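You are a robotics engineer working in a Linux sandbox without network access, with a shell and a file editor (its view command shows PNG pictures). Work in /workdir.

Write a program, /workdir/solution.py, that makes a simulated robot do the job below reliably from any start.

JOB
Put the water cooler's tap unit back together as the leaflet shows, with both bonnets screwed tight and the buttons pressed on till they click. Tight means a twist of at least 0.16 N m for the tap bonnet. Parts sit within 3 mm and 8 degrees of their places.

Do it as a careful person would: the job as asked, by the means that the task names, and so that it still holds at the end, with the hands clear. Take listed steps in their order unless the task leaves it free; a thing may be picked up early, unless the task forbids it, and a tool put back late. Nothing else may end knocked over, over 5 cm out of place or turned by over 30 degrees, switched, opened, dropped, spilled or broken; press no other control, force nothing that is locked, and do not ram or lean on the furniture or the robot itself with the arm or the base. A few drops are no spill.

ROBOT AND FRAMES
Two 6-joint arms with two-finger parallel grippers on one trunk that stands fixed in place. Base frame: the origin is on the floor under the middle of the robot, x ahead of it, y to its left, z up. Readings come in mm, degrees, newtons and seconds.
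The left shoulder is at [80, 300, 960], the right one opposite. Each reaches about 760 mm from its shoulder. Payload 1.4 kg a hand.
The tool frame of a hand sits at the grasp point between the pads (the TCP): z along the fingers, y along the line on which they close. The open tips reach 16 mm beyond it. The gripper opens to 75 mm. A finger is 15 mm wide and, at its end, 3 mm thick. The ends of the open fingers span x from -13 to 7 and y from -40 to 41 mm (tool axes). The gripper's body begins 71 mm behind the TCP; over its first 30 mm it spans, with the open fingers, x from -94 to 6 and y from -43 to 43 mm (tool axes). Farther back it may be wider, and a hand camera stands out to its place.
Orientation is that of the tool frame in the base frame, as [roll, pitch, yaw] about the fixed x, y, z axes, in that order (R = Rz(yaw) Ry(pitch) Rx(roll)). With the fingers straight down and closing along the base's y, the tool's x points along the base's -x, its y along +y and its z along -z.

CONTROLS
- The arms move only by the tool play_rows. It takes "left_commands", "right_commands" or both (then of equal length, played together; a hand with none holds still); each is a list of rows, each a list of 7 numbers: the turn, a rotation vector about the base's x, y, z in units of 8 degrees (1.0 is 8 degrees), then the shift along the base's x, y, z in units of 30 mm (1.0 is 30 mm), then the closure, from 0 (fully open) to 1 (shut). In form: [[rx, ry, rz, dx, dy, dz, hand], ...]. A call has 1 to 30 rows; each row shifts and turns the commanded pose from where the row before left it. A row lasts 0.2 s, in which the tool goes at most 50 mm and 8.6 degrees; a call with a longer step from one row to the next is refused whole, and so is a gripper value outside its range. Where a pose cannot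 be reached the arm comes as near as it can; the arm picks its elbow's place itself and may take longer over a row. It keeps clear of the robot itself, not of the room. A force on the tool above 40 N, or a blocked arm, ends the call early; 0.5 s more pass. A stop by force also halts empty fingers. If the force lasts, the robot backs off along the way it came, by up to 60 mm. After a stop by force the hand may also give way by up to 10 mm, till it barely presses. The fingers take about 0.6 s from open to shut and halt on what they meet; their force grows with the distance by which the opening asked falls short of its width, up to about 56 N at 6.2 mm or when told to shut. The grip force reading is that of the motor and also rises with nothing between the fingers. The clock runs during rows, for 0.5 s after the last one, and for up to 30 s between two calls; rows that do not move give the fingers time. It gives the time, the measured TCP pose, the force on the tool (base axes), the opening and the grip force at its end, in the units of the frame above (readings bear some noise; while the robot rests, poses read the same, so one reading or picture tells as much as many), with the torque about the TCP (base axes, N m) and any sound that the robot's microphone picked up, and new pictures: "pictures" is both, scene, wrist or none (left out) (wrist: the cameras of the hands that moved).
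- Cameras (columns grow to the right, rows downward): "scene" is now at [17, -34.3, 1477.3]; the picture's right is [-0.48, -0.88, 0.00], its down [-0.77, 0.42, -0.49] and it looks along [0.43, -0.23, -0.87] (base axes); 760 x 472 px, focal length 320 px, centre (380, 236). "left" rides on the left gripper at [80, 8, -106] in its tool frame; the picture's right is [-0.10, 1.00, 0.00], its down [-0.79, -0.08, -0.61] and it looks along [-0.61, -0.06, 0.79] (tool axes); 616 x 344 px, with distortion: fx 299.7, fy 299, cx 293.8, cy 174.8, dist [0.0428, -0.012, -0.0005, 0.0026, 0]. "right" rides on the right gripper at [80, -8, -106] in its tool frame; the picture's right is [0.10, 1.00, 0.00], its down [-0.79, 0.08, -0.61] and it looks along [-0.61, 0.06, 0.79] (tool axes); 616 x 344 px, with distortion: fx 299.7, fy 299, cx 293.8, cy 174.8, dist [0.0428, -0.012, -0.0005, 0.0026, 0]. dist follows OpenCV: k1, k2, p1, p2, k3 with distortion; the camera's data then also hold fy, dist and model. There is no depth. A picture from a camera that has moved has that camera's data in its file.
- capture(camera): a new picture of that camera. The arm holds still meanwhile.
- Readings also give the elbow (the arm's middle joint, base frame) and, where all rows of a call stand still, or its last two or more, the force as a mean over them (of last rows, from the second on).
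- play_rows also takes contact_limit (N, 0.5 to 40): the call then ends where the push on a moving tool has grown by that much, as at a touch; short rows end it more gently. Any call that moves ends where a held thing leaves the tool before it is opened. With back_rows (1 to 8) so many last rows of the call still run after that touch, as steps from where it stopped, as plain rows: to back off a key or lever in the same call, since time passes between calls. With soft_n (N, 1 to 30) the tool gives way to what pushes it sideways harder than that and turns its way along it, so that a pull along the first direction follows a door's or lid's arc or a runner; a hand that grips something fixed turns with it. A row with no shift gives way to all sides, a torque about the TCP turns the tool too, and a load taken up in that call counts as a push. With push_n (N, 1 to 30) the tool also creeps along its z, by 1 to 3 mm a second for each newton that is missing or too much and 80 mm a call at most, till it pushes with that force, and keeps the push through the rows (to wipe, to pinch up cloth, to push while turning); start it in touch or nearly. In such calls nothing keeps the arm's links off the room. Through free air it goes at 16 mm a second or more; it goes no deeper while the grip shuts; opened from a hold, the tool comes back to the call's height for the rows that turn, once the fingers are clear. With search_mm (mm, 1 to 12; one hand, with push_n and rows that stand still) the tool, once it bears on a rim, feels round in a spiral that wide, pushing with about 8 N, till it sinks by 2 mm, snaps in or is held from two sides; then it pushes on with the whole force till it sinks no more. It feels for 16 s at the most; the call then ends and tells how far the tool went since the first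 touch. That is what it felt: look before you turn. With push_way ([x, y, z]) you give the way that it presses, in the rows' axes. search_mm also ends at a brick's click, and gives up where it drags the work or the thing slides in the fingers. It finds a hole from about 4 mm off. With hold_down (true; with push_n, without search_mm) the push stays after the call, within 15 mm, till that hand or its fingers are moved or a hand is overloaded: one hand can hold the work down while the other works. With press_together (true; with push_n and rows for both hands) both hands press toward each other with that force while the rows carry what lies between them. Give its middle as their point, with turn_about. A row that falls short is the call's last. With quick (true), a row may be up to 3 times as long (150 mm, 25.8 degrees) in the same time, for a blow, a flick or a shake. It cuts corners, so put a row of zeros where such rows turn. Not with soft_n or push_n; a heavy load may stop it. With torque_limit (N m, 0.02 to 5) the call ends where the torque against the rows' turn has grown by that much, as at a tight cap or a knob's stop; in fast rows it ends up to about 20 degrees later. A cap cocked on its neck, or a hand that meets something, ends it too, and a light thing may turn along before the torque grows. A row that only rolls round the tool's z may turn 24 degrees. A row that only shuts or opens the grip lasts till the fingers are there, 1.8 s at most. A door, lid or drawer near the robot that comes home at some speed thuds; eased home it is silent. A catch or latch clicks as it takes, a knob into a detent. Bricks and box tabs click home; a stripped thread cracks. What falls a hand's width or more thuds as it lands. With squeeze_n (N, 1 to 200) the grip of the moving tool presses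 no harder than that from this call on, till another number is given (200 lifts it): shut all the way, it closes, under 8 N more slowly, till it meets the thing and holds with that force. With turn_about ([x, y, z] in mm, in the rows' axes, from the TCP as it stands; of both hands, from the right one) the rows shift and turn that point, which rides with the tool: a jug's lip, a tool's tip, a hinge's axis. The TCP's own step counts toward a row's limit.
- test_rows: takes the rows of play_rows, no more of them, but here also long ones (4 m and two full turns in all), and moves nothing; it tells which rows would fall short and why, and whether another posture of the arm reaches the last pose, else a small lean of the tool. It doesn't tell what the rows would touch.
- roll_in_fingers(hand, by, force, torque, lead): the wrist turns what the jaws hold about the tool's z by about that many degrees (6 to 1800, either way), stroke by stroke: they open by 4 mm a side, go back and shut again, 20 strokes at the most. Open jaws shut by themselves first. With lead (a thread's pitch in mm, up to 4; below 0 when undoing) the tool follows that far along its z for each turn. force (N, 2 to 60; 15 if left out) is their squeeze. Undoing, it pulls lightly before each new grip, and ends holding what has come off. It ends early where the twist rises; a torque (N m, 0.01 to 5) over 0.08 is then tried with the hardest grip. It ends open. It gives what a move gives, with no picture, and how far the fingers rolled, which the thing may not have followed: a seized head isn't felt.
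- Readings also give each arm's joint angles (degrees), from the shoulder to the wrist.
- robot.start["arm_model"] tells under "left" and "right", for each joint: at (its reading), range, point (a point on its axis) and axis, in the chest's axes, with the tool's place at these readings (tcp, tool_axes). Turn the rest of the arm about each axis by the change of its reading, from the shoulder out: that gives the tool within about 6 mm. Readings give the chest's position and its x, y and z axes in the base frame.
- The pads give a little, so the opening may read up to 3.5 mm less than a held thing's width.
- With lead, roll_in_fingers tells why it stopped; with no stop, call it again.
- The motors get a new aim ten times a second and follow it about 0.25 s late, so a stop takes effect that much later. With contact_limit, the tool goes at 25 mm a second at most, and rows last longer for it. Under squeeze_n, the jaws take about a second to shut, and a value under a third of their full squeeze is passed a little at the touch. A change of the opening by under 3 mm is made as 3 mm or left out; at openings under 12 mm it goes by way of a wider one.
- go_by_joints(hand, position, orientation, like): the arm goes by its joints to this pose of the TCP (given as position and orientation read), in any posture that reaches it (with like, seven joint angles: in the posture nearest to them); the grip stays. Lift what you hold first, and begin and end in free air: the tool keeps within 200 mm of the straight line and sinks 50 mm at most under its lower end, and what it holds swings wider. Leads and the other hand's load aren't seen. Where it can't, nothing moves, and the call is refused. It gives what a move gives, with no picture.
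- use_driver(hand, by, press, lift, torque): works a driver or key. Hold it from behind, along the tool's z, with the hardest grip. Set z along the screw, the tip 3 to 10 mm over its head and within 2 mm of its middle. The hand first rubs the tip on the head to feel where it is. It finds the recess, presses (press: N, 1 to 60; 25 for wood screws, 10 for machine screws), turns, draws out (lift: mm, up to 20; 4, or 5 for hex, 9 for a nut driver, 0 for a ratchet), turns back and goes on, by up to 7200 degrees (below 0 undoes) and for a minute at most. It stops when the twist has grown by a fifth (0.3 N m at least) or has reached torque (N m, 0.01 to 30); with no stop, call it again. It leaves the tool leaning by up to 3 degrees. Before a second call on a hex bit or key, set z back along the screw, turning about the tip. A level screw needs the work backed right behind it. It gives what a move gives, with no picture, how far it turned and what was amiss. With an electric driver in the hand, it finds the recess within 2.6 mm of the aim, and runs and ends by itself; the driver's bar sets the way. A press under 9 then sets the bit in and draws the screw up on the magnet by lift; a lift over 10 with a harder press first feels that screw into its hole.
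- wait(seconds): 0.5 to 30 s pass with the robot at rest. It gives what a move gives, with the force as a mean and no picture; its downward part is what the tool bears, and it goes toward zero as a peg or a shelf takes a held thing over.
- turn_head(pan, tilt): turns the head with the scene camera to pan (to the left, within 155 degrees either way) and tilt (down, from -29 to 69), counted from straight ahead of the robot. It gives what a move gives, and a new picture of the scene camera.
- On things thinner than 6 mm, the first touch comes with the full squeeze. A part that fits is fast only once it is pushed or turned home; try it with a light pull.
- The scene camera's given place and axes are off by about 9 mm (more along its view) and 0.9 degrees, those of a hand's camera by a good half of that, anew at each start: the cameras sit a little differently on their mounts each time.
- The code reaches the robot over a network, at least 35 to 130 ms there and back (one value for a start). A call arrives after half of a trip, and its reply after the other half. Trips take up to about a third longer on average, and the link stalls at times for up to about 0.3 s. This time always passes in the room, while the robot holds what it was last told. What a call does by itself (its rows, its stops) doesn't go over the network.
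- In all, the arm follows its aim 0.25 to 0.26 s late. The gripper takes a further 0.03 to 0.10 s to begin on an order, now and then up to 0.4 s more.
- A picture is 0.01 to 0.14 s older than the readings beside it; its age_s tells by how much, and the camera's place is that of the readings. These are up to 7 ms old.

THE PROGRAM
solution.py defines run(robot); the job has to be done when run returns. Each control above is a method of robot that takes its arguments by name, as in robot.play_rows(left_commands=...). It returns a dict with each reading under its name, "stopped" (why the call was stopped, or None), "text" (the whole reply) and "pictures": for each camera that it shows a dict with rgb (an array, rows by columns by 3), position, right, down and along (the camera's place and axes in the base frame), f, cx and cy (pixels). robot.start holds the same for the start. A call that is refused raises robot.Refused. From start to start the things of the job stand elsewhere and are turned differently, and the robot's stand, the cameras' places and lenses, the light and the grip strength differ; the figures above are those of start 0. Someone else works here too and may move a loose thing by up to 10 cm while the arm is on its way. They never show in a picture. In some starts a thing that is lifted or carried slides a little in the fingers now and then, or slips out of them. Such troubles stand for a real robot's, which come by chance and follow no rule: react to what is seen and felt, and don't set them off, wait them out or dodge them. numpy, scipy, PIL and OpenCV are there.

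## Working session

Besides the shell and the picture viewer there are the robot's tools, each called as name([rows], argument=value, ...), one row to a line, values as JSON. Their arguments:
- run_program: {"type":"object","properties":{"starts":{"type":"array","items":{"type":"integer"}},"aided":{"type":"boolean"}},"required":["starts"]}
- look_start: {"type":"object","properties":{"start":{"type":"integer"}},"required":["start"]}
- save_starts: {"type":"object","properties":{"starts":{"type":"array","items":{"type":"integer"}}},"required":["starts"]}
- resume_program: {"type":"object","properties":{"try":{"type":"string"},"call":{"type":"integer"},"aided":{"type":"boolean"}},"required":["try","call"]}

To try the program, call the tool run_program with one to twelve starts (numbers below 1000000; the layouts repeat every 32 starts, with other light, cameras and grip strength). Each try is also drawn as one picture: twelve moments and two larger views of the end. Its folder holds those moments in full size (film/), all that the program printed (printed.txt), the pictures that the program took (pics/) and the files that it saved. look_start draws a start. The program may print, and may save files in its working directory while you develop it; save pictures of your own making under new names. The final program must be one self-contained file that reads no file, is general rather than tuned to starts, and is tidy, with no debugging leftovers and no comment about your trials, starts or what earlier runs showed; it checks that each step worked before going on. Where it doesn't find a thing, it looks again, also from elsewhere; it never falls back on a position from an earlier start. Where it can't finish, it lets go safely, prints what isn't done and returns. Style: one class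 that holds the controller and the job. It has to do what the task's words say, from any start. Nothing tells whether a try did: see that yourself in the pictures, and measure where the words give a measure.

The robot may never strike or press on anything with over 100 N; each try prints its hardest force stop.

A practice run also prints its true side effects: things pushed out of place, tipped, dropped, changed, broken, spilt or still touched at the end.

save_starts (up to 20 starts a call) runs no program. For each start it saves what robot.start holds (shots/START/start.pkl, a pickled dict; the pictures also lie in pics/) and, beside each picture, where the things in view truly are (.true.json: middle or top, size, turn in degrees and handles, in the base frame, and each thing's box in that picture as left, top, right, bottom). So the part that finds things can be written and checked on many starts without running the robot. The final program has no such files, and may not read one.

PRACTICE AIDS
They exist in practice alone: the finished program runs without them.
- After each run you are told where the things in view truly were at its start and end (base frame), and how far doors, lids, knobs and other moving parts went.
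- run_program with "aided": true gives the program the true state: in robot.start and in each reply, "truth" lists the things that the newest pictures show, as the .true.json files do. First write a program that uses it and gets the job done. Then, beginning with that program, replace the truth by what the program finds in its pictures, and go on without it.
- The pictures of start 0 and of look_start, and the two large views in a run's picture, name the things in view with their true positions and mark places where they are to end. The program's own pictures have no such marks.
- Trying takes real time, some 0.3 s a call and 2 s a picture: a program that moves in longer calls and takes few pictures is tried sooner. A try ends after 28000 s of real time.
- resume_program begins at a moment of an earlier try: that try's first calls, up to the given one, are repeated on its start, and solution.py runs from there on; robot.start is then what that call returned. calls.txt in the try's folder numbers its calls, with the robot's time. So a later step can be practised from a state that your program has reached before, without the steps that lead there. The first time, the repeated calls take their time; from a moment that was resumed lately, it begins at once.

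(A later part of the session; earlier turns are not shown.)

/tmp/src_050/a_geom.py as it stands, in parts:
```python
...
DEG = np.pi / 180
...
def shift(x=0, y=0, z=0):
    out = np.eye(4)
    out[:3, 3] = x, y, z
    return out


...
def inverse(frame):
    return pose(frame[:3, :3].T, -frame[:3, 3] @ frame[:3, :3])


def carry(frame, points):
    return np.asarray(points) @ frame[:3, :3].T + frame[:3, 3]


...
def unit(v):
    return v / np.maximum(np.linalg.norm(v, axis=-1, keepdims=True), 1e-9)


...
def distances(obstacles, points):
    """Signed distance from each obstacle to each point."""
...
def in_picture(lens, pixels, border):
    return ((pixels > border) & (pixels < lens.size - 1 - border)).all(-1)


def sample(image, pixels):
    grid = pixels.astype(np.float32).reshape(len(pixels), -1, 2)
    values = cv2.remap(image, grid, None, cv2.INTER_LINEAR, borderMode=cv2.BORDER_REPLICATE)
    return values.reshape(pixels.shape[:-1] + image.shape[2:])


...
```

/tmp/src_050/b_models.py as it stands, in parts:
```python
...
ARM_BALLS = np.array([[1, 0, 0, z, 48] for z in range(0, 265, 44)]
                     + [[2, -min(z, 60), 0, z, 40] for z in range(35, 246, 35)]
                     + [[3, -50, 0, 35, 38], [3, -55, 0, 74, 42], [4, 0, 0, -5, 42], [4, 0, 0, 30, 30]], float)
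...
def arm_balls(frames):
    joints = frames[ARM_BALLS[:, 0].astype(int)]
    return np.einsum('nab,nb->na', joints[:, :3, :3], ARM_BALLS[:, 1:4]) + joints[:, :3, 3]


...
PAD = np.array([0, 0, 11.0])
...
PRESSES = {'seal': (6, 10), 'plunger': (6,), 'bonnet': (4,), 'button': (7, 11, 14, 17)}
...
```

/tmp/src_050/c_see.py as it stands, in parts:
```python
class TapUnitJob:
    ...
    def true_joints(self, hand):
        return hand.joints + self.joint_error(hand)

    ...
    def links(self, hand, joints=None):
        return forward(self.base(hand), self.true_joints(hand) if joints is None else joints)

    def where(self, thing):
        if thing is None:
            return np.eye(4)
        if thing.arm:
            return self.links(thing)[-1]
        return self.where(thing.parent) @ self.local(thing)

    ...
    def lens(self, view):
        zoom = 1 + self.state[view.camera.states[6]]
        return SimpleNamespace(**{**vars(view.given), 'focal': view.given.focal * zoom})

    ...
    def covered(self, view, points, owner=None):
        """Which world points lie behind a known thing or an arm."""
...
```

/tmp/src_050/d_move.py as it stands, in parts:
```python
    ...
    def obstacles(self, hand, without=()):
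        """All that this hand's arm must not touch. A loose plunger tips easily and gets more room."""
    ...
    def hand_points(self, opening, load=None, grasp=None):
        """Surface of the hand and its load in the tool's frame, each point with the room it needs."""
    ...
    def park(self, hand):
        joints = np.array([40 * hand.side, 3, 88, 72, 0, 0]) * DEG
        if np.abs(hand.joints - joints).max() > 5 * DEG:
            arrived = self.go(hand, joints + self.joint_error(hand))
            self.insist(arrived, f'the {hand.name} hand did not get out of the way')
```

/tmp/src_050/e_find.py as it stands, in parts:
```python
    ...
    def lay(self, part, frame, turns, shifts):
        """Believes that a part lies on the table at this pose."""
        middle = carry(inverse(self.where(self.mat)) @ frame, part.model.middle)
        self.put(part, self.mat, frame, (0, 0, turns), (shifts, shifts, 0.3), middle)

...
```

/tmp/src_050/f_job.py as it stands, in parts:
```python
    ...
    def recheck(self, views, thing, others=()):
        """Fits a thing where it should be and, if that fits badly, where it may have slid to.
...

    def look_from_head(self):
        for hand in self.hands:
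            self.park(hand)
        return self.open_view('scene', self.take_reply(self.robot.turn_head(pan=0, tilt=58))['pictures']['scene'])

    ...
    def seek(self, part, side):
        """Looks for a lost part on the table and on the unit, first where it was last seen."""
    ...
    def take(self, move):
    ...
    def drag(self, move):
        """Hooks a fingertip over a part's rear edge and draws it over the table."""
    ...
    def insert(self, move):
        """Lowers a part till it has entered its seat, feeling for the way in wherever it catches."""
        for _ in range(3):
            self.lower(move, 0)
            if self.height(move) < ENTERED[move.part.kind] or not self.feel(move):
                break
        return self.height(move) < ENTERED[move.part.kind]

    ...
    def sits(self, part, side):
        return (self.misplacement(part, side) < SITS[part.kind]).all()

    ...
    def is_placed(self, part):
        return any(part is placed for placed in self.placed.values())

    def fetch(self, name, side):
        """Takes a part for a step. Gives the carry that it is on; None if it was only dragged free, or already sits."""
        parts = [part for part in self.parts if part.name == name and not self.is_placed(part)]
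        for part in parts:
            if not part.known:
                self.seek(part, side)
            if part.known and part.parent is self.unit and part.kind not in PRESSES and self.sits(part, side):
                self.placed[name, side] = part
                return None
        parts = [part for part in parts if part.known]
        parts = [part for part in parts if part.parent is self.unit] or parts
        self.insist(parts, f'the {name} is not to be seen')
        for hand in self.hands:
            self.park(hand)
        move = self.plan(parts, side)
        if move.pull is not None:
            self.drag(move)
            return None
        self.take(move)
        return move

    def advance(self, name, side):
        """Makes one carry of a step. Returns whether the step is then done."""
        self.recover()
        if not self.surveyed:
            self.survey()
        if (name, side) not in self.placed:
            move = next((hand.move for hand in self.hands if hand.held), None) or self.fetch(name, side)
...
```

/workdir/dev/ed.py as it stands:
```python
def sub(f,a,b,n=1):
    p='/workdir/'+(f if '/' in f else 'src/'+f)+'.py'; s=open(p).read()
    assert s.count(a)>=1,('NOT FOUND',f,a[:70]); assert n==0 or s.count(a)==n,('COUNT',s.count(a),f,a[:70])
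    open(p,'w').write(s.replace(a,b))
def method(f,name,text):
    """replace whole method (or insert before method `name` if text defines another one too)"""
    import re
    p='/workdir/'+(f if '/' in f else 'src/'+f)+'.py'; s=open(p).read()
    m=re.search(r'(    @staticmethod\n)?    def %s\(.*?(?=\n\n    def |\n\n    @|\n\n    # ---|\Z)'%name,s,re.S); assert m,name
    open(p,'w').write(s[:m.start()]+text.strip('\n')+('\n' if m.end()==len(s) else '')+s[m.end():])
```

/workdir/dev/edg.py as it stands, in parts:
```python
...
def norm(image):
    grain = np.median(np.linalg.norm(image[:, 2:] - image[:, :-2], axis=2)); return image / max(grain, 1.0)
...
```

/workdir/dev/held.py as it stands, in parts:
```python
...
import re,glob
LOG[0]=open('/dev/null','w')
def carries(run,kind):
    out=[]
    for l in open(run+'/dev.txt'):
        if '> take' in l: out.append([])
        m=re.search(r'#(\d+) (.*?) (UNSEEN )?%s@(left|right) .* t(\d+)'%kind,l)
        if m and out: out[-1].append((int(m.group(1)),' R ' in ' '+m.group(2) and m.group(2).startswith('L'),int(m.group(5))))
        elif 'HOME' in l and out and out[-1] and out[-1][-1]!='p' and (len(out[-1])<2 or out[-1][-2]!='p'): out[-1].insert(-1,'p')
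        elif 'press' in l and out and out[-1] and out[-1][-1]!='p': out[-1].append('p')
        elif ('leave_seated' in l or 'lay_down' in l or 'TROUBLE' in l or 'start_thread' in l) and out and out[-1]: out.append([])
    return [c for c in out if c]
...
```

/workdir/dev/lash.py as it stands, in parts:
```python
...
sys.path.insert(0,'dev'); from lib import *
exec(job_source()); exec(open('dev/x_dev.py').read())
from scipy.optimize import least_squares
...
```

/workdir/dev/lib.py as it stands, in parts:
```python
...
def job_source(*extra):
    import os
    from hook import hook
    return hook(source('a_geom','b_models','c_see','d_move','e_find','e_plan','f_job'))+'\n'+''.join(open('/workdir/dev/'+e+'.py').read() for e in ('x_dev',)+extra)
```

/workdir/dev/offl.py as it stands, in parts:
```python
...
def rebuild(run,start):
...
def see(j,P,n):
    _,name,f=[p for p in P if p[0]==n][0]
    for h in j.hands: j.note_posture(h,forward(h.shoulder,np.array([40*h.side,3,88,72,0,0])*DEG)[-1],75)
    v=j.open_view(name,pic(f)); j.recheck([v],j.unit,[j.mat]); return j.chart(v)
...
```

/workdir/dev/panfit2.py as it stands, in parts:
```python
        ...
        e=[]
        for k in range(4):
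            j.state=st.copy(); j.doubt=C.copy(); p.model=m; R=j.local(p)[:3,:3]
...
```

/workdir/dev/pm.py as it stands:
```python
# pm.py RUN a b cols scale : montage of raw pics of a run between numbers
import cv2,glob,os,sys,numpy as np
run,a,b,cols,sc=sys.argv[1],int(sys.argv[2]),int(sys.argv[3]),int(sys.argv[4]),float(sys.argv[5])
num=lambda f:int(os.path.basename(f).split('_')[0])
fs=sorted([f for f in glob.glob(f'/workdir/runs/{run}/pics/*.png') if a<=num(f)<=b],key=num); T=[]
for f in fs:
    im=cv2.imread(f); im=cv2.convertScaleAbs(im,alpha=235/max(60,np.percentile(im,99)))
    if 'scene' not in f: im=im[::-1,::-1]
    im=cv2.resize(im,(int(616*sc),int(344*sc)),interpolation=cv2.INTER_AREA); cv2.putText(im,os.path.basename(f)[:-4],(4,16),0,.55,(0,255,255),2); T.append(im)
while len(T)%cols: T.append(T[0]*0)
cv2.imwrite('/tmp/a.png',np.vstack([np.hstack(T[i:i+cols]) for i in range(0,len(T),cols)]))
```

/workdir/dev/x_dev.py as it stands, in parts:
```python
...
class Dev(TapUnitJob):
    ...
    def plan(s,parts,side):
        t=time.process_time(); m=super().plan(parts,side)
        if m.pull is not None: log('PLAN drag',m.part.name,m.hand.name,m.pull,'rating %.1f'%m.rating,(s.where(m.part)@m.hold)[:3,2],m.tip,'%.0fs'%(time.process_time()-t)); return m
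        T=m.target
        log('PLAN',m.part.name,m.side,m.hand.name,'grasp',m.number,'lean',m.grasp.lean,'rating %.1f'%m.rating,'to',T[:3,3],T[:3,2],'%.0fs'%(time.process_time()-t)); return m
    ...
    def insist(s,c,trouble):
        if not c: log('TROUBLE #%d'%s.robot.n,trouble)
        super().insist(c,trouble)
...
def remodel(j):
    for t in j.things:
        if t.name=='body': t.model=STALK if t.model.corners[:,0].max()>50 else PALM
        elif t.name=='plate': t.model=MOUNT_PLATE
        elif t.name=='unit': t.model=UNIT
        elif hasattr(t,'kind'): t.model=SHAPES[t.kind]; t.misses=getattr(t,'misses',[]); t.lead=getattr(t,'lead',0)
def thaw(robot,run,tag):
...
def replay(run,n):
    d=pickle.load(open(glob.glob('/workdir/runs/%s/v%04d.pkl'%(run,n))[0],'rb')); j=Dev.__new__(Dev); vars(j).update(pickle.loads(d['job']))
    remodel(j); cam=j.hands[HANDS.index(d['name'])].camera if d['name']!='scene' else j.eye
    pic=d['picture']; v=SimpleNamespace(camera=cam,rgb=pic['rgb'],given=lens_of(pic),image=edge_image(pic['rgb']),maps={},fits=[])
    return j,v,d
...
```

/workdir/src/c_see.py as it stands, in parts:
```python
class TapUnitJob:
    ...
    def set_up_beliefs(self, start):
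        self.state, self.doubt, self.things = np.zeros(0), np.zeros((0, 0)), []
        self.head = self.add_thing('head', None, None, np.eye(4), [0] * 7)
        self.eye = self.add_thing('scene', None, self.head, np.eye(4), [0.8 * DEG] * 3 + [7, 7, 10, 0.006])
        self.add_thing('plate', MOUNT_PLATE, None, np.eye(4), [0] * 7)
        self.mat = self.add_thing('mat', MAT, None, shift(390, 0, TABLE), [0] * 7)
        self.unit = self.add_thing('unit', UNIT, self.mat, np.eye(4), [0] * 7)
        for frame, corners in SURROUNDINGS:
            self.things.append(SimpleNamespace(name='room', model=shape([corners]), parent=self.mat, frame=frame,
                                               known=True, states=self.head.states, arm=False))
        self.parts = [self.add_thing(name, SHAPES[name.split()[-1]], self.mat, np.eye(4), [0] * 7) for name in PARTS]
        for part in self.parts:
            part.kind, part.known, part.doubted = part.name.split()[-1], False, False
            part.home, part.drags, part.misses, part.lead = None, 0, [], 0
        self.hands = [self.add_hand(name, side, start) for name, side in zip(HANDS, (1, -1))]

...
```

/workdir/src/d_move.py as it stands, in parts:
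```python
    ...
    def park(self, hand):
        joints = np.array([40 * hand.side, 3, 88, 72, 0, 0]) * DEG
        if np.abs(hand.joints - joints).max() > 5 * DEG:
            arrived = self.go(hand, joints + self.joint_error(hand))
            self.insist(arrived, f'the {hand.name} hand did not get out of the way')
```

View /tmp/a.png

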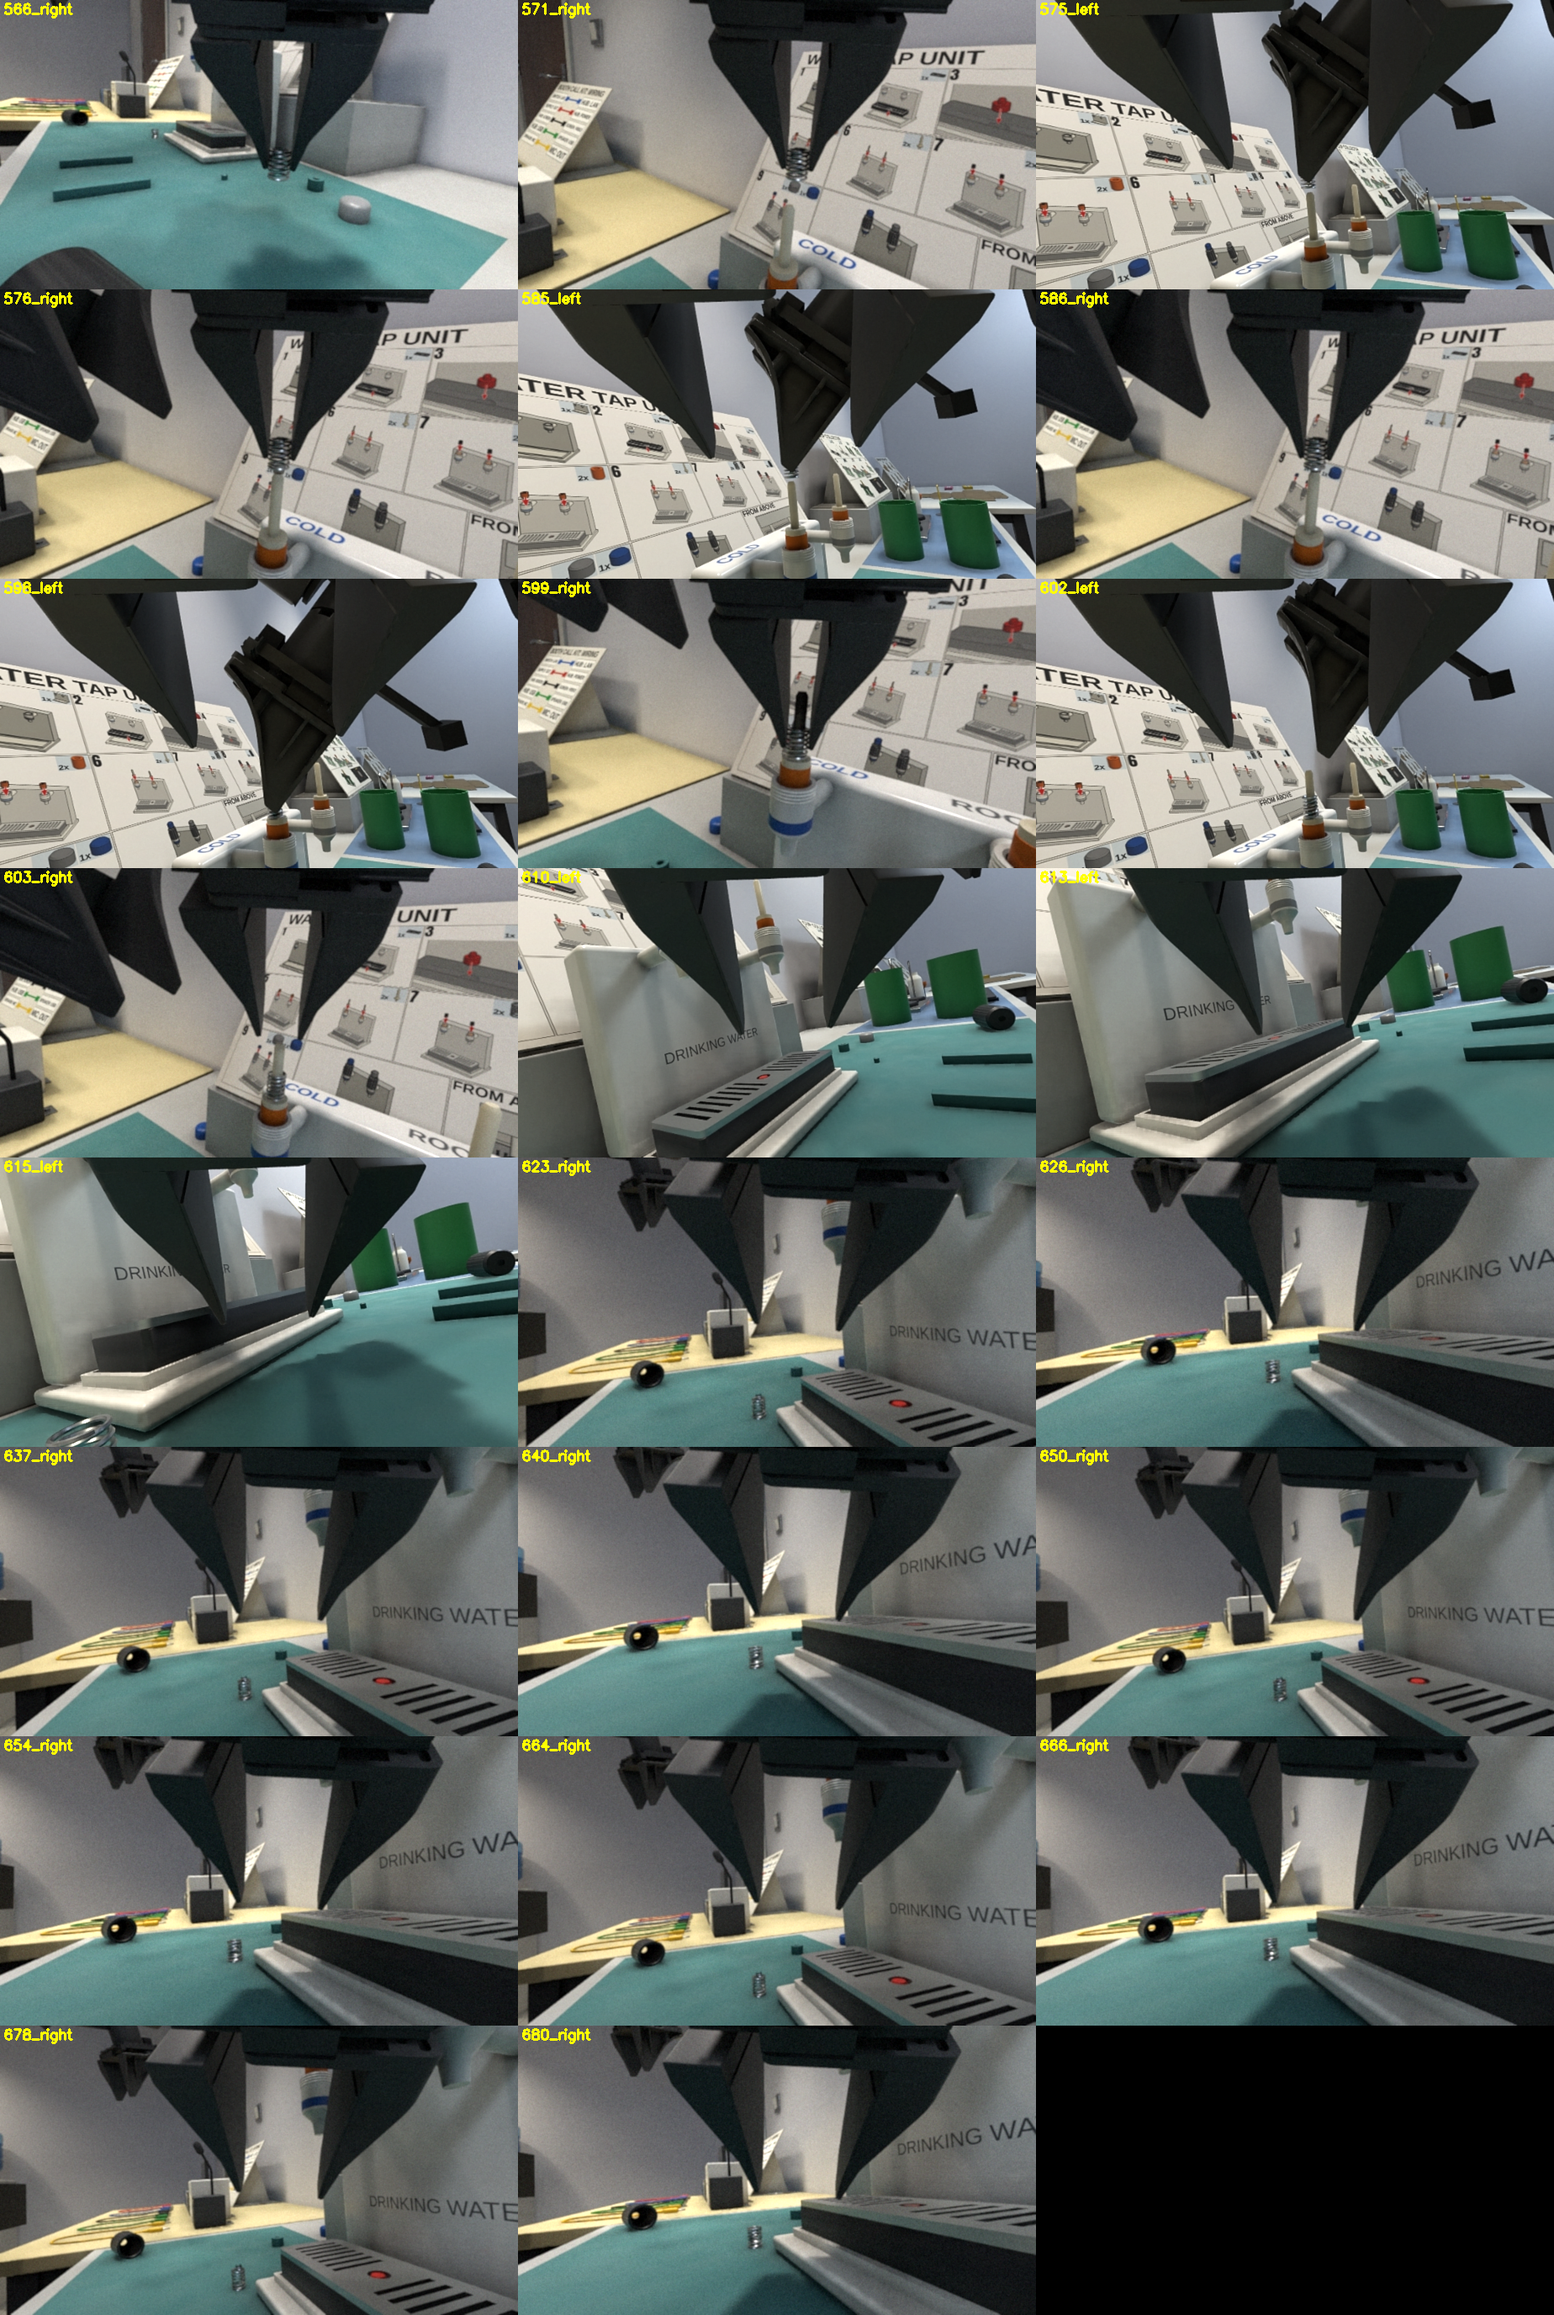

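```bash
cd /workdir; cat dev/offl.py; cat runs/050_start504/pics/626_right.json | cut -c1-700; grep -v '^$' runs/050_start504/printed.txt | head -5
```

```text
import sys,re,json; sys.path.insert(0,'/workdir/dev')
from lib import *
exec(job_source())
def log(*a): print(*a)
def pics(run):
    fs=glob.glob(f'/workdir/runs/{run}/pics/*.png'); out=[]
    for f in fs:
        n,name=os.path.basename(f)[:-4].split('_'); out.append((int(n),name,f))
    return sorted(out)
def pic(f):
    d=json.load(open(f[:-4]+'.json')); d['rgb']=cv2.imread(f)[...,::-1].copy(); return d
def rebuild(run,start):
    st=pickle.load(open('/workdir/shots/%d/start.pkl'%(start%32),'rb')); P=pics(run)
    st['pictures']={name:pic(f) for n,name,f in P if n==0}
    class R: start=st; Refused=Exception
    j=Dev(Wrap(R)); j.flush=lambda *a:0; j.shots=[]
    for h in j.hands: j.note_posture(h,forward(h.shoulder,np.array([40*h.side,3,88,72,0,0])*DEG)[-1],75)
    j.find_mat(j.open_view('scene',pic([f for n,name,f in P if name=='scene'][1]))); j.loosen(j.mat,0,(6,6,0))
    for n,name,f in P:
        if 4<n<40 and name!='scene':
            v=j.open_view(name,pic(f)); h=v.camera.parent; j.fit([v],h.fingers); s=j.fit([v],[j.unit,j.mat],.76,12); j.chart(v)
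            j.note_posture(h,forward(h.shoulder,np.array([40*h.side,3,88,72,0,0])*DEG)[-1],75)
    return j,P
def see(j,P,n):
    _,name,f=[p for p in P if p[0]==n][0]
    for h in j.hands: j.note_posture(h,forward(h.shoulder,np.array([40*h.side,3,88,72,0,0])*DEG)[-1],75)
    v=j.open_view(name,pic(f)); j.recheck([v],j.unit,[j.mat]); return j.chart(v)
if __name__=='__main__':
    j,P=rebuild('046_start329',329); print(j.where(j.mat)[:3,3]); p=[p for p in j.parts if p.kind=='bonnet'][0]
    V=[see(j,P,n) for n in (588,591,593,595)]; F=j.locate(V,p,RESTS['bonnet'])
    for n in (595,604,591):
        v=see(j,P,n); j.confirm(v,p,F[1][1],RESTS['bonnet']); print(j.middle(p),j.where(p)[:3,2]); p.known=False
{"position": [390.1, -61.8, 802.3], "right": [-0.942, 0.3306, 0.0586], "down": [0.0176, -0.1257, 0.9919], "along": [0.3353, 0.9353, 0.1125], "f": 299.7, "cx": 293.8, "cy": 174.8, "fy": 299.0, "dist": [0.0428, -0.012, -0.0005, 0.0026, 0], "model": "radial", "age_s": 0.037}
Trouble: the spring has moved
Trouble: the spring has moved
Trouble: the spring has moved
Trouble: the hand did not reach the spring
Trouble: the hand did not reach the spring
```

```bash
cd /workdir; export OMP_NUM_THREADS=1 OPENBLAS_NUM_THREADS=1; cat > /tmp/t504.py <<'E'
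import sys; sys.path.insert(0,'/workdir/dev')
from offl import *
j,P=rebuild('050_start504',504); print(j.where(j.mat)[:3,3])
p=[p for p in j.parts if p.kind=='spring'][0]
for n in (603,610,613,615,623,626,640,654,666,680,695,870):
    v=see(j,P,n); h=v.camera.parent; F=j.where(h)
    O=j.obstacles(h); pts=j.hand_points(24); q=j.true_joints(h)
    D=distances(O,carry(F,pts[:,:3])); A=distances(O,arm_balls(j.links(h))[3:])-ARM_BALLS[3:,4]
    k=np.unravel_index(D.argmin(),D.shape); ka=np.unravel_index(A.argmin(),A.shape)
    tgt=[carry(F,PAD)-d*unit(Z-F[:3,2]) for d in (75,30,8)]
    print(n,h.name,'pad',carry(F,PAD),'z',F[:3,2]*57,'q',h.joints/DEG,'room %.0f'%D.min(),k[0],pts[k[1],:3],'arm %.0f'%A.min(),ka,'\n    tgt',*tgt)
E
python3 /tmp/t504.py
```

```text
[493.6  31.1 740. ]
603 right pad [479.2  75.4 987.2] z [ 33.1  17.5 -43. ] q [45.  35.4 60.5 40.3  9.3 13. ] room 62 6 [ 6.3 12.  15.9] arm 138 (1, 3) 
    tgt [502.5  87.7 917. ] [488.5  80.3 959.1] [481.7  76.7 979.7]
610 left pad [361.6  73.7 794.6] z [ 30.7 -32.  -35.8] q [-33.8  16.5 150.6 -38.8  11.1  13.8] room 45 0 [  6.3 -12.   15.9] arm 90 (2, 13) 
    tgt [384.   50.4 726.9] [370.6  64.4 767.5] [364.   71.2 787.4]
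613 left pad [379.8  58.3 756.2] z [ 31.6 -32.1 -34.9] q [-34.7  30.4 146.4 -49.5  10.   13.1] room 7 0 [  6.3 -12.   15.9] arm 71 (2, 10) 
    tgt [403.   34.8 688.9] [389.1  48.9 729.3] [382.3  55.8 749. ]
615 left pad [385.5  51.4 734.6] z [ 31.2 -32.2 -35.2] q [-35.   36.8 143.4 -52.8  10.   13.2] room -15 0 [  6.3 -12.   15.9] arm 63 (2, 10) 
    tgt [408.3  27.9 667.1] [394.6  42.  707.6] [387.9  48.9 727.4]
623 right pad [436.8  42.6 835.1] z [ 14.3  44.2 -33. ] q [ 33.4  30.8 113.1 -15.4 -32.3 -13.5] room 10 8 [-46.9 -43.  -71. ] arm 50 (8, 14) 
    tgt [447.5  75.3 768.4] [441.1  55.7 808.4] [438.   46.1 828. ]
626 right pad [443.7  65.2 795.6] z [ 13.9  44.7 -32.6] q [ 35.3  39.9 109.6 -22.  -32.  -12.2] room 14 8 [-58.3 -43.  -84.3] arm 25 (8, 12) 
    tgt [454.   98.4 729.1] [447.9  78.5 769. ] [444.8  68.7 788.5]
640 right pad [441.8  64.5 792.1] z [ 13.7  44.4 -33.1] q [ 35.4  39.9 109.5 -21.8 -31.5 -12.6] room 15 8 [-58.3 -43.  -84.3] arm 23 (8, 12) 
    tgt [452.   97.3 725.4] [445.9  77.6 765.4] [442.9  68.  785. ]
654 right pad [444.8  65.  795.9] z [ 14.6  44.5 -32.4] q [ 35.5  39.6 110.1 -22.9 -31.1 -12. ] room 14 8 [-58.3 -43.  -84.3] arm 26 (8, 12) 
    tgt [455.7  98.1 729.5] [449.1  78.3 769.4] [446.   68.6 788.9]
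666 right pad [444.4  64.9 792.9] z [ 14.1  44.6 -32.6] q [ 35.3  40.  109.7 -22.3 -31.5 -12.1] room 14 8 [-58.3 -43.  -84.3] arm 19 (8, 12) 
    tgt [454.9  98.  726.4] [448.6  78.1 766.3] [445.5  68.4 785.8]
680 right pad [442.5  64.6 793.5] z [ 14.1  44.3 -33. ] q [ 35.5  39.6 109.9 -21.8 -31.2 -12.2] room 16 8 [-58.3 -43.  -84.3] arm 22 (8, 12) 
    tgt [453.   97.4 726.9] [446.7  77.7 766.8] [443.6  68.1 786.4]
695 right pad [443.7  66.1 793.8] z [ 14.4  44.5 -32.5] q [ 35.6  39.8 110.  -23.  -31.1 -11.8] room 17 8 [-58.3 -43.  -84.3] arm 22 (8, 12) 
    tgt [454.5  99.2 727.3] [448.   79.3 767.2] [444.9  69.6 786.7]
870 right pad [442.7  65.4 794.1] z [ 14.1  44.5 -32.7] q [ 35.4  39.7 109.9 -22.3 -31.4 -11.8] room 16 8 [-58.3 -43.  -84.3] arm 22 (8, 12) 
    tgt [453.2  98.4 727.5] [446.9  78.6 767.5] [443.8  69.  787. ]
```

```bash
cd /workdir; export OMP_NUM_THREADS=1 OPENBLAS_NUM_THREADS=1; cat > /tmp/coil.py <<'E'
import sys; sys.path.insert(0,'/workdir/dev')
from lib import *
exec(job_source())
import re,glob
LOG[0]=open('/dev/null','w')
def contrast(self,view,part):
    heights = np.linspace(4, 16, 25)
    spots = carry(self.where(part), heights[:, None] * Z)
    pixels, fronts = self.pixels(view, spots), spots + 6.5 * unit(self.where(view.camera)[:3, 3] - spots)
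    if self.covered(view, fronts).any() or not in_picture(self.lens(view), pixels, 4).all(): return None
    shades = sample(np.log(view.rgb.astype(np.float32).mean(2) + 10), pixels[None])[0]
    return np.std(shades - np.polyval(np.polyfit(heights, shades, 2), heights))
rng=np.random.default_rng(0); T=[];Ph=[]
for run in sorted(glob.glob('/workdir/runs/04[2-8]_*'))[int(sys.argv[1])::2]:
    if not glob.glob(run+'/v*.pkl'): continue
    name=run.split('/')[-1]
    for m in re.finditer(r'#(\d+) [LR] (.*) spring@mat \[(.*?)\].* d\[(.*?)\] t(\d+)',open(run+'/dev.txt').read()):
        n=int(m.group(1)); d=np.linalg.norm([float(x) for x in m.group(4).split()])
        if d>4 or 'UNSEEN' in m.group(2): continue
        j,v,D=replay(name,n); j.report_fit=lambda *a:0; j.robot=SimpleNamespace(n=0)
        pos=np.array([float(x) for x in m.group(3).split()])
        p=min([p for p in j.parts if p.kind=='spring'],key=lambda p:np.linalg.norm((inverse(j.where(j.unit))@j.where(p))[:3,3]-pos))
        j.recheck([v],j.unit,[j.mat]); j.recheck([v],p); c=contrast(j,v,p)
        T.append((c,name,n,int(m.group(5))))
        F=j.where(p); st=(j.state.copy(),j.doubt.copy())
        for k in range(6):
            j.state,j.doubt=st[0].copy(),st[1].copy(); a=rng.uniform(0,6.3); r=rng.uniform(30,70)
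            j.lay(p,shift(r*np.cos(a),r*np.sin(a))@F,3,1.5); seen=j.recheck([v],p)
            if seen and np.linalg.norm((j.where(p)-F)[:3,3])>12: Ph.append(contrast(j,v,p))
            elif seen is False: Ph.append('no')
print(len(T),'true; covered',sum(t[0] is None for t in T)); print([(round(float(t[0]),3),*t[1:]) for t in sorted([t for t in T if t[0] is not None])[:8]])
print('phantoms rejected',sum(x=='no' for x in Ph),'accepted',sorted(round(float(x),3) if x is not None else -1 for x in Ph if x!='no'))
E
(python3 /tmp/coil.py 0 > /tmp/h1.txt 2>&1 &); python3 /tmp/coil.py 1; sleep 8; cat /tmp/h1.txt
```

```text
73 true; covered 73
[]
phantoms rejected 181 accepted [-1, -1, -1, -1, -1, -1, -1, -1, -1, -1, -1, -1, -1, -1, -1, -1, -1, -1, -1, -1, -1, -1, -1, -1, -1, -1, -1, -1, -1, -1, -1, -1, -1, -1, -1, -1, -1, -1, -1, -1, -1, -1, -1, -1, -1, -1, -1, -1, -1, -1, -1, -1, -1, -1, -1, -1, -1, -1, -1, -1, -1, -1, -1, -1, -1, -1, -1, -1, -1, -1, -1, -1, -1, -1, -1, -1, -1, -1, -1, -1, -1, -1, -1, -1, -1]
71 true; covered 71
[]
phantoms rejected 173 accepted [-1, -1, -1, -1, -1, -1, -1, -1, -1, -1, -1, -1, -1, -1, -1, -1, -1, -1, -1, -1, -1, -1, -1, -1, -1, -1, -1, -1, -1, -1, -1, -1, -1, -1, -1, -1, -1, -1, -1, -1, -1, -1, -1, -1, -1, -1, -1, -1, -1, -1, -1, -1, -1, -1, -1, -1, -1, -1, -1, -1, -1, -1, -1, -1, -1, -1, -1, -1, -1, -1, -1, -1, -1, -1, -1, -1, -1, -1, -1, -1, -1, -1, -1, -1, -1, -1, -1]
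```

```bash
cd /workdir; export OMP_NUM_THREADS=1 OPENBLAS_NUM_THREADS=1; sed -i 's/    if self.covered(view, fronts).any() or not in_picture/    part.known=False; hid=self.covered(view, fronts).any(); part.known=True\n    if hid or not in_picture/' /tmp/coil.py; (python3 /tmp/coil.py 0 > /tmp/h1.txt 2>&1 &); python3 /tmp/coil.py 1; sleep 8; cat /tmp/h1.txt
```

```text
73 true; covered 3
[(0.001, '044_start54', 778, 0), (0.002, '044_start54', 780, 0), (0.011, '044_start54', 782, 0), (0.038, '048_start416', 596, 0), (0.08, '042_start55', 609, 0), (0.091, '048_start416', 661, 0), (0.094, '042_start55', 560, 0), (0.095, '048_start416', 657, 0)]
phantoms rejected 181 accepted [-1, -1, -1, -1, -1, -1, -1, -1, -1, -1, -1, -1, -1, -1, -1, -1, -1, -1, -1, -1, -1, -1, -1, -1, -1, -1, 0.004, 0.007, 0.008, 0.009, 0.014, 0.014, 0.015, 0.017, 0.018, 0.022, 0.029, 0.03, 0.03, 0.031, 0.033, 0.038, 0.043, 0.044, 0.048, 0.054, 0.055, 0.06, 0.062, 0.064, 0.072, 0.074, 0.082, 0.082, 0.104, 0.107, 0.115, 0.121, 0.124, 0.126, 0.134, 0.136, 0.15, 0.15, 0.159, 0.16, 0.165, 0.169, 0.172, 0.174, 0.188, 0.196, 0.212, 0.233, 0.235, 0.242, 0.248, 0.255, 0.276, 0.281, 0.285, 0.293, 0.302, 0.317, 0.418]
71 true; covered 1
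[(0.076, '048_start417', 598, 0), (0.088, '048_start417', 601, 0), (0.101, '044_start51', 3384, 0), (0.111, '044_start27', 890, 0), (0.139, '047_start329', 589, 0), (0.144, '044_start51', 3571, 90), (0.144, '045_start62', 649, 0), (0.145, '042_start56', 529, 0)]
phantoms rejected 173 accepted [-1, -1, -1, -1, -1, -1, -1, -1, -1, -1, -1, -1, -1, -1, -1, -1, -1, -1, -1, -1, -1, -1, -1, -1, -1, -1, -1, -1, -1, -1, -1, 0.002, 0.003, 0.004, 0.005, 0.008, 0.009, 0.011, 0.014, 0.014, 0.014, 0.019, 0.031, 0.032, 0.035, 0.039, 0.041, 0.047, 0.05, 0.054, 0.06, 0.063, 0.065, 0.068, 0.072, 0.078, 0.08, 0.086, 0.092, 0.098, 0.101, 0.111, 0.115, 0.123, 0.126, 0.131, 0.131, 0.14, 0.143, 0.149, 0.151, 0.151, 0.152, 0.152, 0.153, 0.155, 0.156, 0.163, 0.164, 0.169, 0.172, 0.243, 0.244, 0.284, 0.299, 0.332, 0.336]
```

```bash
cd /workdir; python3 - <<'E'
import glob,re,collections,numpy as np
S=collections.defaultdict(list)
for f in sorted(glob.glob('runs/04[0-9]_*/dev.txt')+glob.glob('runs/03[5-9]_*/dev.txt')):
    for m in re.finditer(r'#(\d+) [LR] (.*) (\w+)@mat \[(.*?)\].* d\[(.*?)\] t(\d+)',open(f).read()):
        d=np.linalg.norm([float(x) for x in m.group(5).split()]); k=m.group(3)
        if d>5: continue
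        s=[int(x[2:]) for x in m.group(2).split() if x[:2] not in('un','UN')]
        if s: S[k].append((max(s[:2]),f.split('/')[1][:3]+f.split('/')[1][9:]+'#'+m.group(1)))
for k,v in S.items():
    a=np.array([x[0] for x in v]); print(k,len(a),np.percentile(a,[0,1,3,10,25,50]),[x for x in sorted(v)[:6]])
E
```

```text
Traceback (most recent call last):
  File "<stdin>", line 7, in <module>
ValueError: invalid literal for int() with base 10: 'ue'
```

```bash
cd /workdir; python3 - <<'E'
import glob,re,collections,numpy as np
S=collections.defaultdict(list)
for f in sorted(glob.glob('runs/04[0-9]_*/dev.txt')+glob.glob('runs/03[5-9]_*/dev.txt')):
    for m in re.finditer(r'#(\d+) [LR] (.*) (\w+)@mat \[(.*?)\].* d\[(.*?)\] t(\d+)',open(f).read()):
        d=np.linalg.norm([float(x) for x in m.group(5).split()]); k=m.group(3)
        if d>5: continue
        s=[int(x[2:]) for x in m.group(2).split() if x[:2]!='un' and x[2:].isdigit()]
        if s: S[k].append((max(s[:2]),f.split('/')[1][:3]+f.split('/')[1][9:]+'#'+m.group(1)))
for k,v in S.items():
    a=np.array([x[0] for x in v]); print(k,len(a),np.percentile(a,[0,1,3,10,25,50]),[x for x in sorted(v)[:6]])
E
export OMP_NUM_THREADS=1 OPENBLAS_NUM_THREADS=1; python3 - <<'E'
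s=open('/tmp/coil.py').read()
s=s.replace("j.report_fit=lambda *a:0;","SU=[]; j.report_fit=lambda *a:SU.append(a[-1]);")
s=s.replace("seen=j.recheck([v],p)\n","SU.clear(); seen=j.recheck([v],p)\n").replace("Ph.append(contrast(j,v,p))","Ph.append(max(SU))")
s=s.replace("for k in range(6)","for k in range(4)")
open('/tmp/coil2.py','w').write(s)
E
(python3 /tmp/coil2.py 0 > /tmp/h1.txt 2>&1 &); python3 /tmp/coil2.py 1 | tail -1; sleep 8; tail -1 /tmp/h1.txt
```

```text
pan 158 [60. 61. 61. 64. 70. 78.] [(60, '04583#307'), (61, '03820#206'), (61, '04171#69'), (61, '04177#74'), (61, '047326#55'), (61, '048429#73')]
float 140 [77.   79.39 81.17 87.   91.   95.5 ] [(77, '04427#157'), (79, '04427#163'), (80, '04249#139'), (81, '03820#299'), (81, '04250#100'), (82, '04120#170')]
grille 193 [77. 78. 83. 96. 99. 99.] [(77, '04120#238'), (78, '04559#165'), (78, '04559#167'), (80, '04451#229'), (81, '04021#388'), (83, '04171#211')]
seal 246 [62.   70.   73.35 82.   88.   92.  ] [(62, '04562#412'), (69, '04559#393'), (70, '04559#391'), (70, '049429#502'), (71, '049429#562'), (72, '049429#564')]
plunger 202 [75.  80.  82.  86.1 90.  93. ] [(75, '048419#466'), (77, '04021#666'), (80, '03814#452'), (80, '04021#669'), (80, '04249#527'), (80, '048419#469')]
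spring 193 [55.   59.92 61.   64.   69.   74.  ] [(55, '04583#880'), (59, '04454#780'), (60, '04583#1286'), (60, '048416#664'), (60, '048419#564'), (61, '03820#703')]
bonnet 322 [43.   48.   52.   64.1  75.25 84.  ] [(43, '04427#3788'), (44, '04427#4189'), (47, '04427#4176'), (48, '04427#3759'), (48, '04427#4164'), (49, '04427#3784')]
button 225 [52.  65.  67.  76.4 82.  91. ] [(52, '04461#2026'), (60, '048426#1214'), (65, '03814#1200'), (65, '04461#1753'), (66, '04461#1548'), (67, '04022#1871')]
phantoms rejected 128 accepted [0.4, 0.432, 0.462, 0.462, 0.476, 0.478, 0.48, 0.48, 0.485, 0.492, 0.5, 0.5, 0.5, 0.5, 0.5, 0.5, 0.509, 0.515, 0.524, 0.533, 0.533, 0.533, 0.536, 0.545, 0.548, 0.556, 0.56, 0.562, 0.568, 0.571, 0.579, 0.607, 0.628, 0.632, 0.667, 0.667, 0.684, 0.7, 0.735, 0.735, 0.735, 0.75, 0.769, 0.824, 0.833, 0.933]
phantoms rejected 120 accepted [0.353, 0.393, 0.397, 0.405, 0.409, 0.452, 0.467, 0.474, 0.476, 0.48, 0.48, 0.48, 0.483, 0.488, 0.488, 0.5, 0.5, 0.5, 0.5, 0.5, 0.513, 0.513, 0.513, 0.513, 0.514, 0.514, 0.519, 0.525, 0.529, 0.538, 0.538, 0.548, 0.558, 0.565, 0.571, 0.571, 0.579, 0.594, 0.595, 0.6, 0.607, 0.607, 0.615, 0.615, 0.623, 0.625, 0.625, 0.63, 0.655, 0.667, 0.667, 0.667, 0.667, 0.688, 0.688, 0.73, 0.867]
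```

```bash
cd /workdir; python3 - <<'E'
import sys; sys.path.insert(0,'dev')
from ed import *
method('f_job','fetch','''    def fetch(self, name, side):
        """Takes a part for a step, after a new search if it is lost or two tries have failed.

        Gives the carry that it is on; None if it was only dragged free, or already sits.
        """
        parts = [part for part in self.parts if part.name == name and not self.is_placed(part)]
        for part in parts:
            if not part.known or part.failures > 1:
                self.park_both()
                part.known, part.failures = False, 0
                self.seek(part, side)
            if part.known and part.parent is self.unit and part.kind not in PRESSES and self.sits(part, side):
                self.placed[name, side] = part
                return None
        parts = [part for part in parts if part.known]
        parts = [part for part in parts if part.parent is self.unit] or parts
        self.insist(parts, f'the {name} is not to be seen')
        self.park_both()
        move = self.plan(parts, side)
        move.part.failures += 1
        if move.pull is not None:
            self.drag(move)
            return None
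        self.take(move)
        move.part.failures = 0
        return move
''')
sub('f_job','''    def look_from_head(self):
        for hand in self.hands:
            self.park(hand)
''','''    def look_from_head(self):
        self.park_both()
''')
sub('d_move','''            self.insist(arrived, f'the {hand.name} hand did not get out of the way')
''','''            self.insist(arrived, f'the {hand.name} hand did not get out of the way')

    def park_both(self):
        for hand in self.hands:
            self.park(hand)
''')
sub('c_see',"part.home, part.drags, part.misses, part.lead = None, 0, [], 0","part.home, part.drags, part.failures, part.misses, part.lead = None, 0, 0, [], 0")
s=open('dev/x_dev.py').read()
s=s.replace("t.lead=getattr(t,'lead',0)","t.lead=getattr(t,'lead',0); t.failures=getattr(t,'failures',0)")
open('dev/x_dev.py','w').write(s)
E
grep -n "def fetch" -B3 -A32 src/f_job.py; cat runs/050_start506/printed.txt; awk '{print $2}' runs/050_start506/calls.txt | sed -n '60,140p' | tr '\n' ' '
```

```text
690-    def is_placed(self, part):
691-        return any(part is placed for placed in self.placed.values())
692-
693:    def fetch(self, name, side):
694-        """Takes a part for a step, after a new search if it is lost or two tries have failed.
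695-
696-        Gives the carry that it is on; None if it was only dragged free, or already sits.
697-        """
698-        parts = [part for part in self.parts if part.name == name and not self.is_placed(part)]
699-        for part in parts:
700-            if not part.known or part.failures > 1:
701-                self.park_both()
702-                part.known, part.failures = False, 0
703-                self.seek(part, side)
704-            if part.known and part.parent is self.unit and part.kind not in PRESSES and self.sits(part, side):
705-                self.placed[name, side] = part
706-                return None
707-        parts = [part for part in parts if part.known]
708-        parts = [part for part in parts if part.parent is self.unit] or parts
709-        self.insist(parts, f'the {name} is not to be seen')
710-        self.park_both()
711-        move = self.plan(parts, side)
712-        move.part.failures += 1
713-        if move.pull is not None:
714-            self.drag(move)
715-            return None
716-        self.take(move)
717-        move.part.failures = 0
718-        return move
719-
720-    def advance(self, name, side):
721-        """Makes one carry of a step. Returns whether the step is then done."""
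722-        self.recover()
723-        if not self.surveyed:
724-            self.survey()
725-        if (name, side) not in self.placed:
Trouble: the pan slipped out
Trouble: the left hand did not get out of the way
Trouble: the hand did not reach the grille
Trouble: the bonnet has moved
The tap unit is assembled.
160.8 160.9 162.8 162.8 168.5 174.9 174.9 183.3 189.0 189.1 195.1 197.9 204.6 206.2 206.3 209.1 209.2 210.8 210.9 212.4 213.4 214.8 216.6 216.7 219.5 219.5 221.6 221.7 223.1 223.9 224.7 225.5 226.5 228.9 229.1 236.4 239.2 242.1 248.8 253.2 253.2 256.2 256.2 257.9 258.0 259.2 259.9 260.7 261.5 262.3 263.5 264.9 266.5 266.5 273.5 274.3 274.3 275.8 277.2 284.1 287.3 287.4 287.6 288.7 289.5 290.2 291.0 291.1 291.3 292.4 292.5 292.7 293.8 294.6 295.4 295.4 295.6 296.7 297.5 298.3 299.1 
```

```bash
cd /workdir; export OMP_NUM_THREADS=1 OPENBLAS_NUM_THREADS=1; rm -f /tmp/a.png; ls runs/050_start506/pics | grep png | sort -n | sed -n 18,70p | tr '\n' ' '; python3 dev/pm.py 050_start506 72 215 5 0.6
```

```text
045_right.png 051_left.png 058_left.png 061_left.png 064_left.png 077_scene.png 080_left.png 083_left.png 087_right.png 091_left.png 097_left.png 099_left.png 101_left.png 107_left.png 109_left.png 111_left.png 119_left.png 126_right.png 129_right.png 131_right.png 140_right.png 144_right.png 149_left.png 150_right.png 156_left.png 157_right.png 159_left.png 160_right.png 164_left.png 165_right.png 179_left.png 180_right.png 183_left.png 184_right.png 186_left.png 187_right.png 190_left.png 191_right.png 196_left.png 197_right.png 202_left.png 203_right.png 208_left.png 209_right.png 225_left.png 226_right.png 230_left.png 231_right.png 234_left.png 235_right.png 238_left.png 239_right.png 248_left.png 
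```

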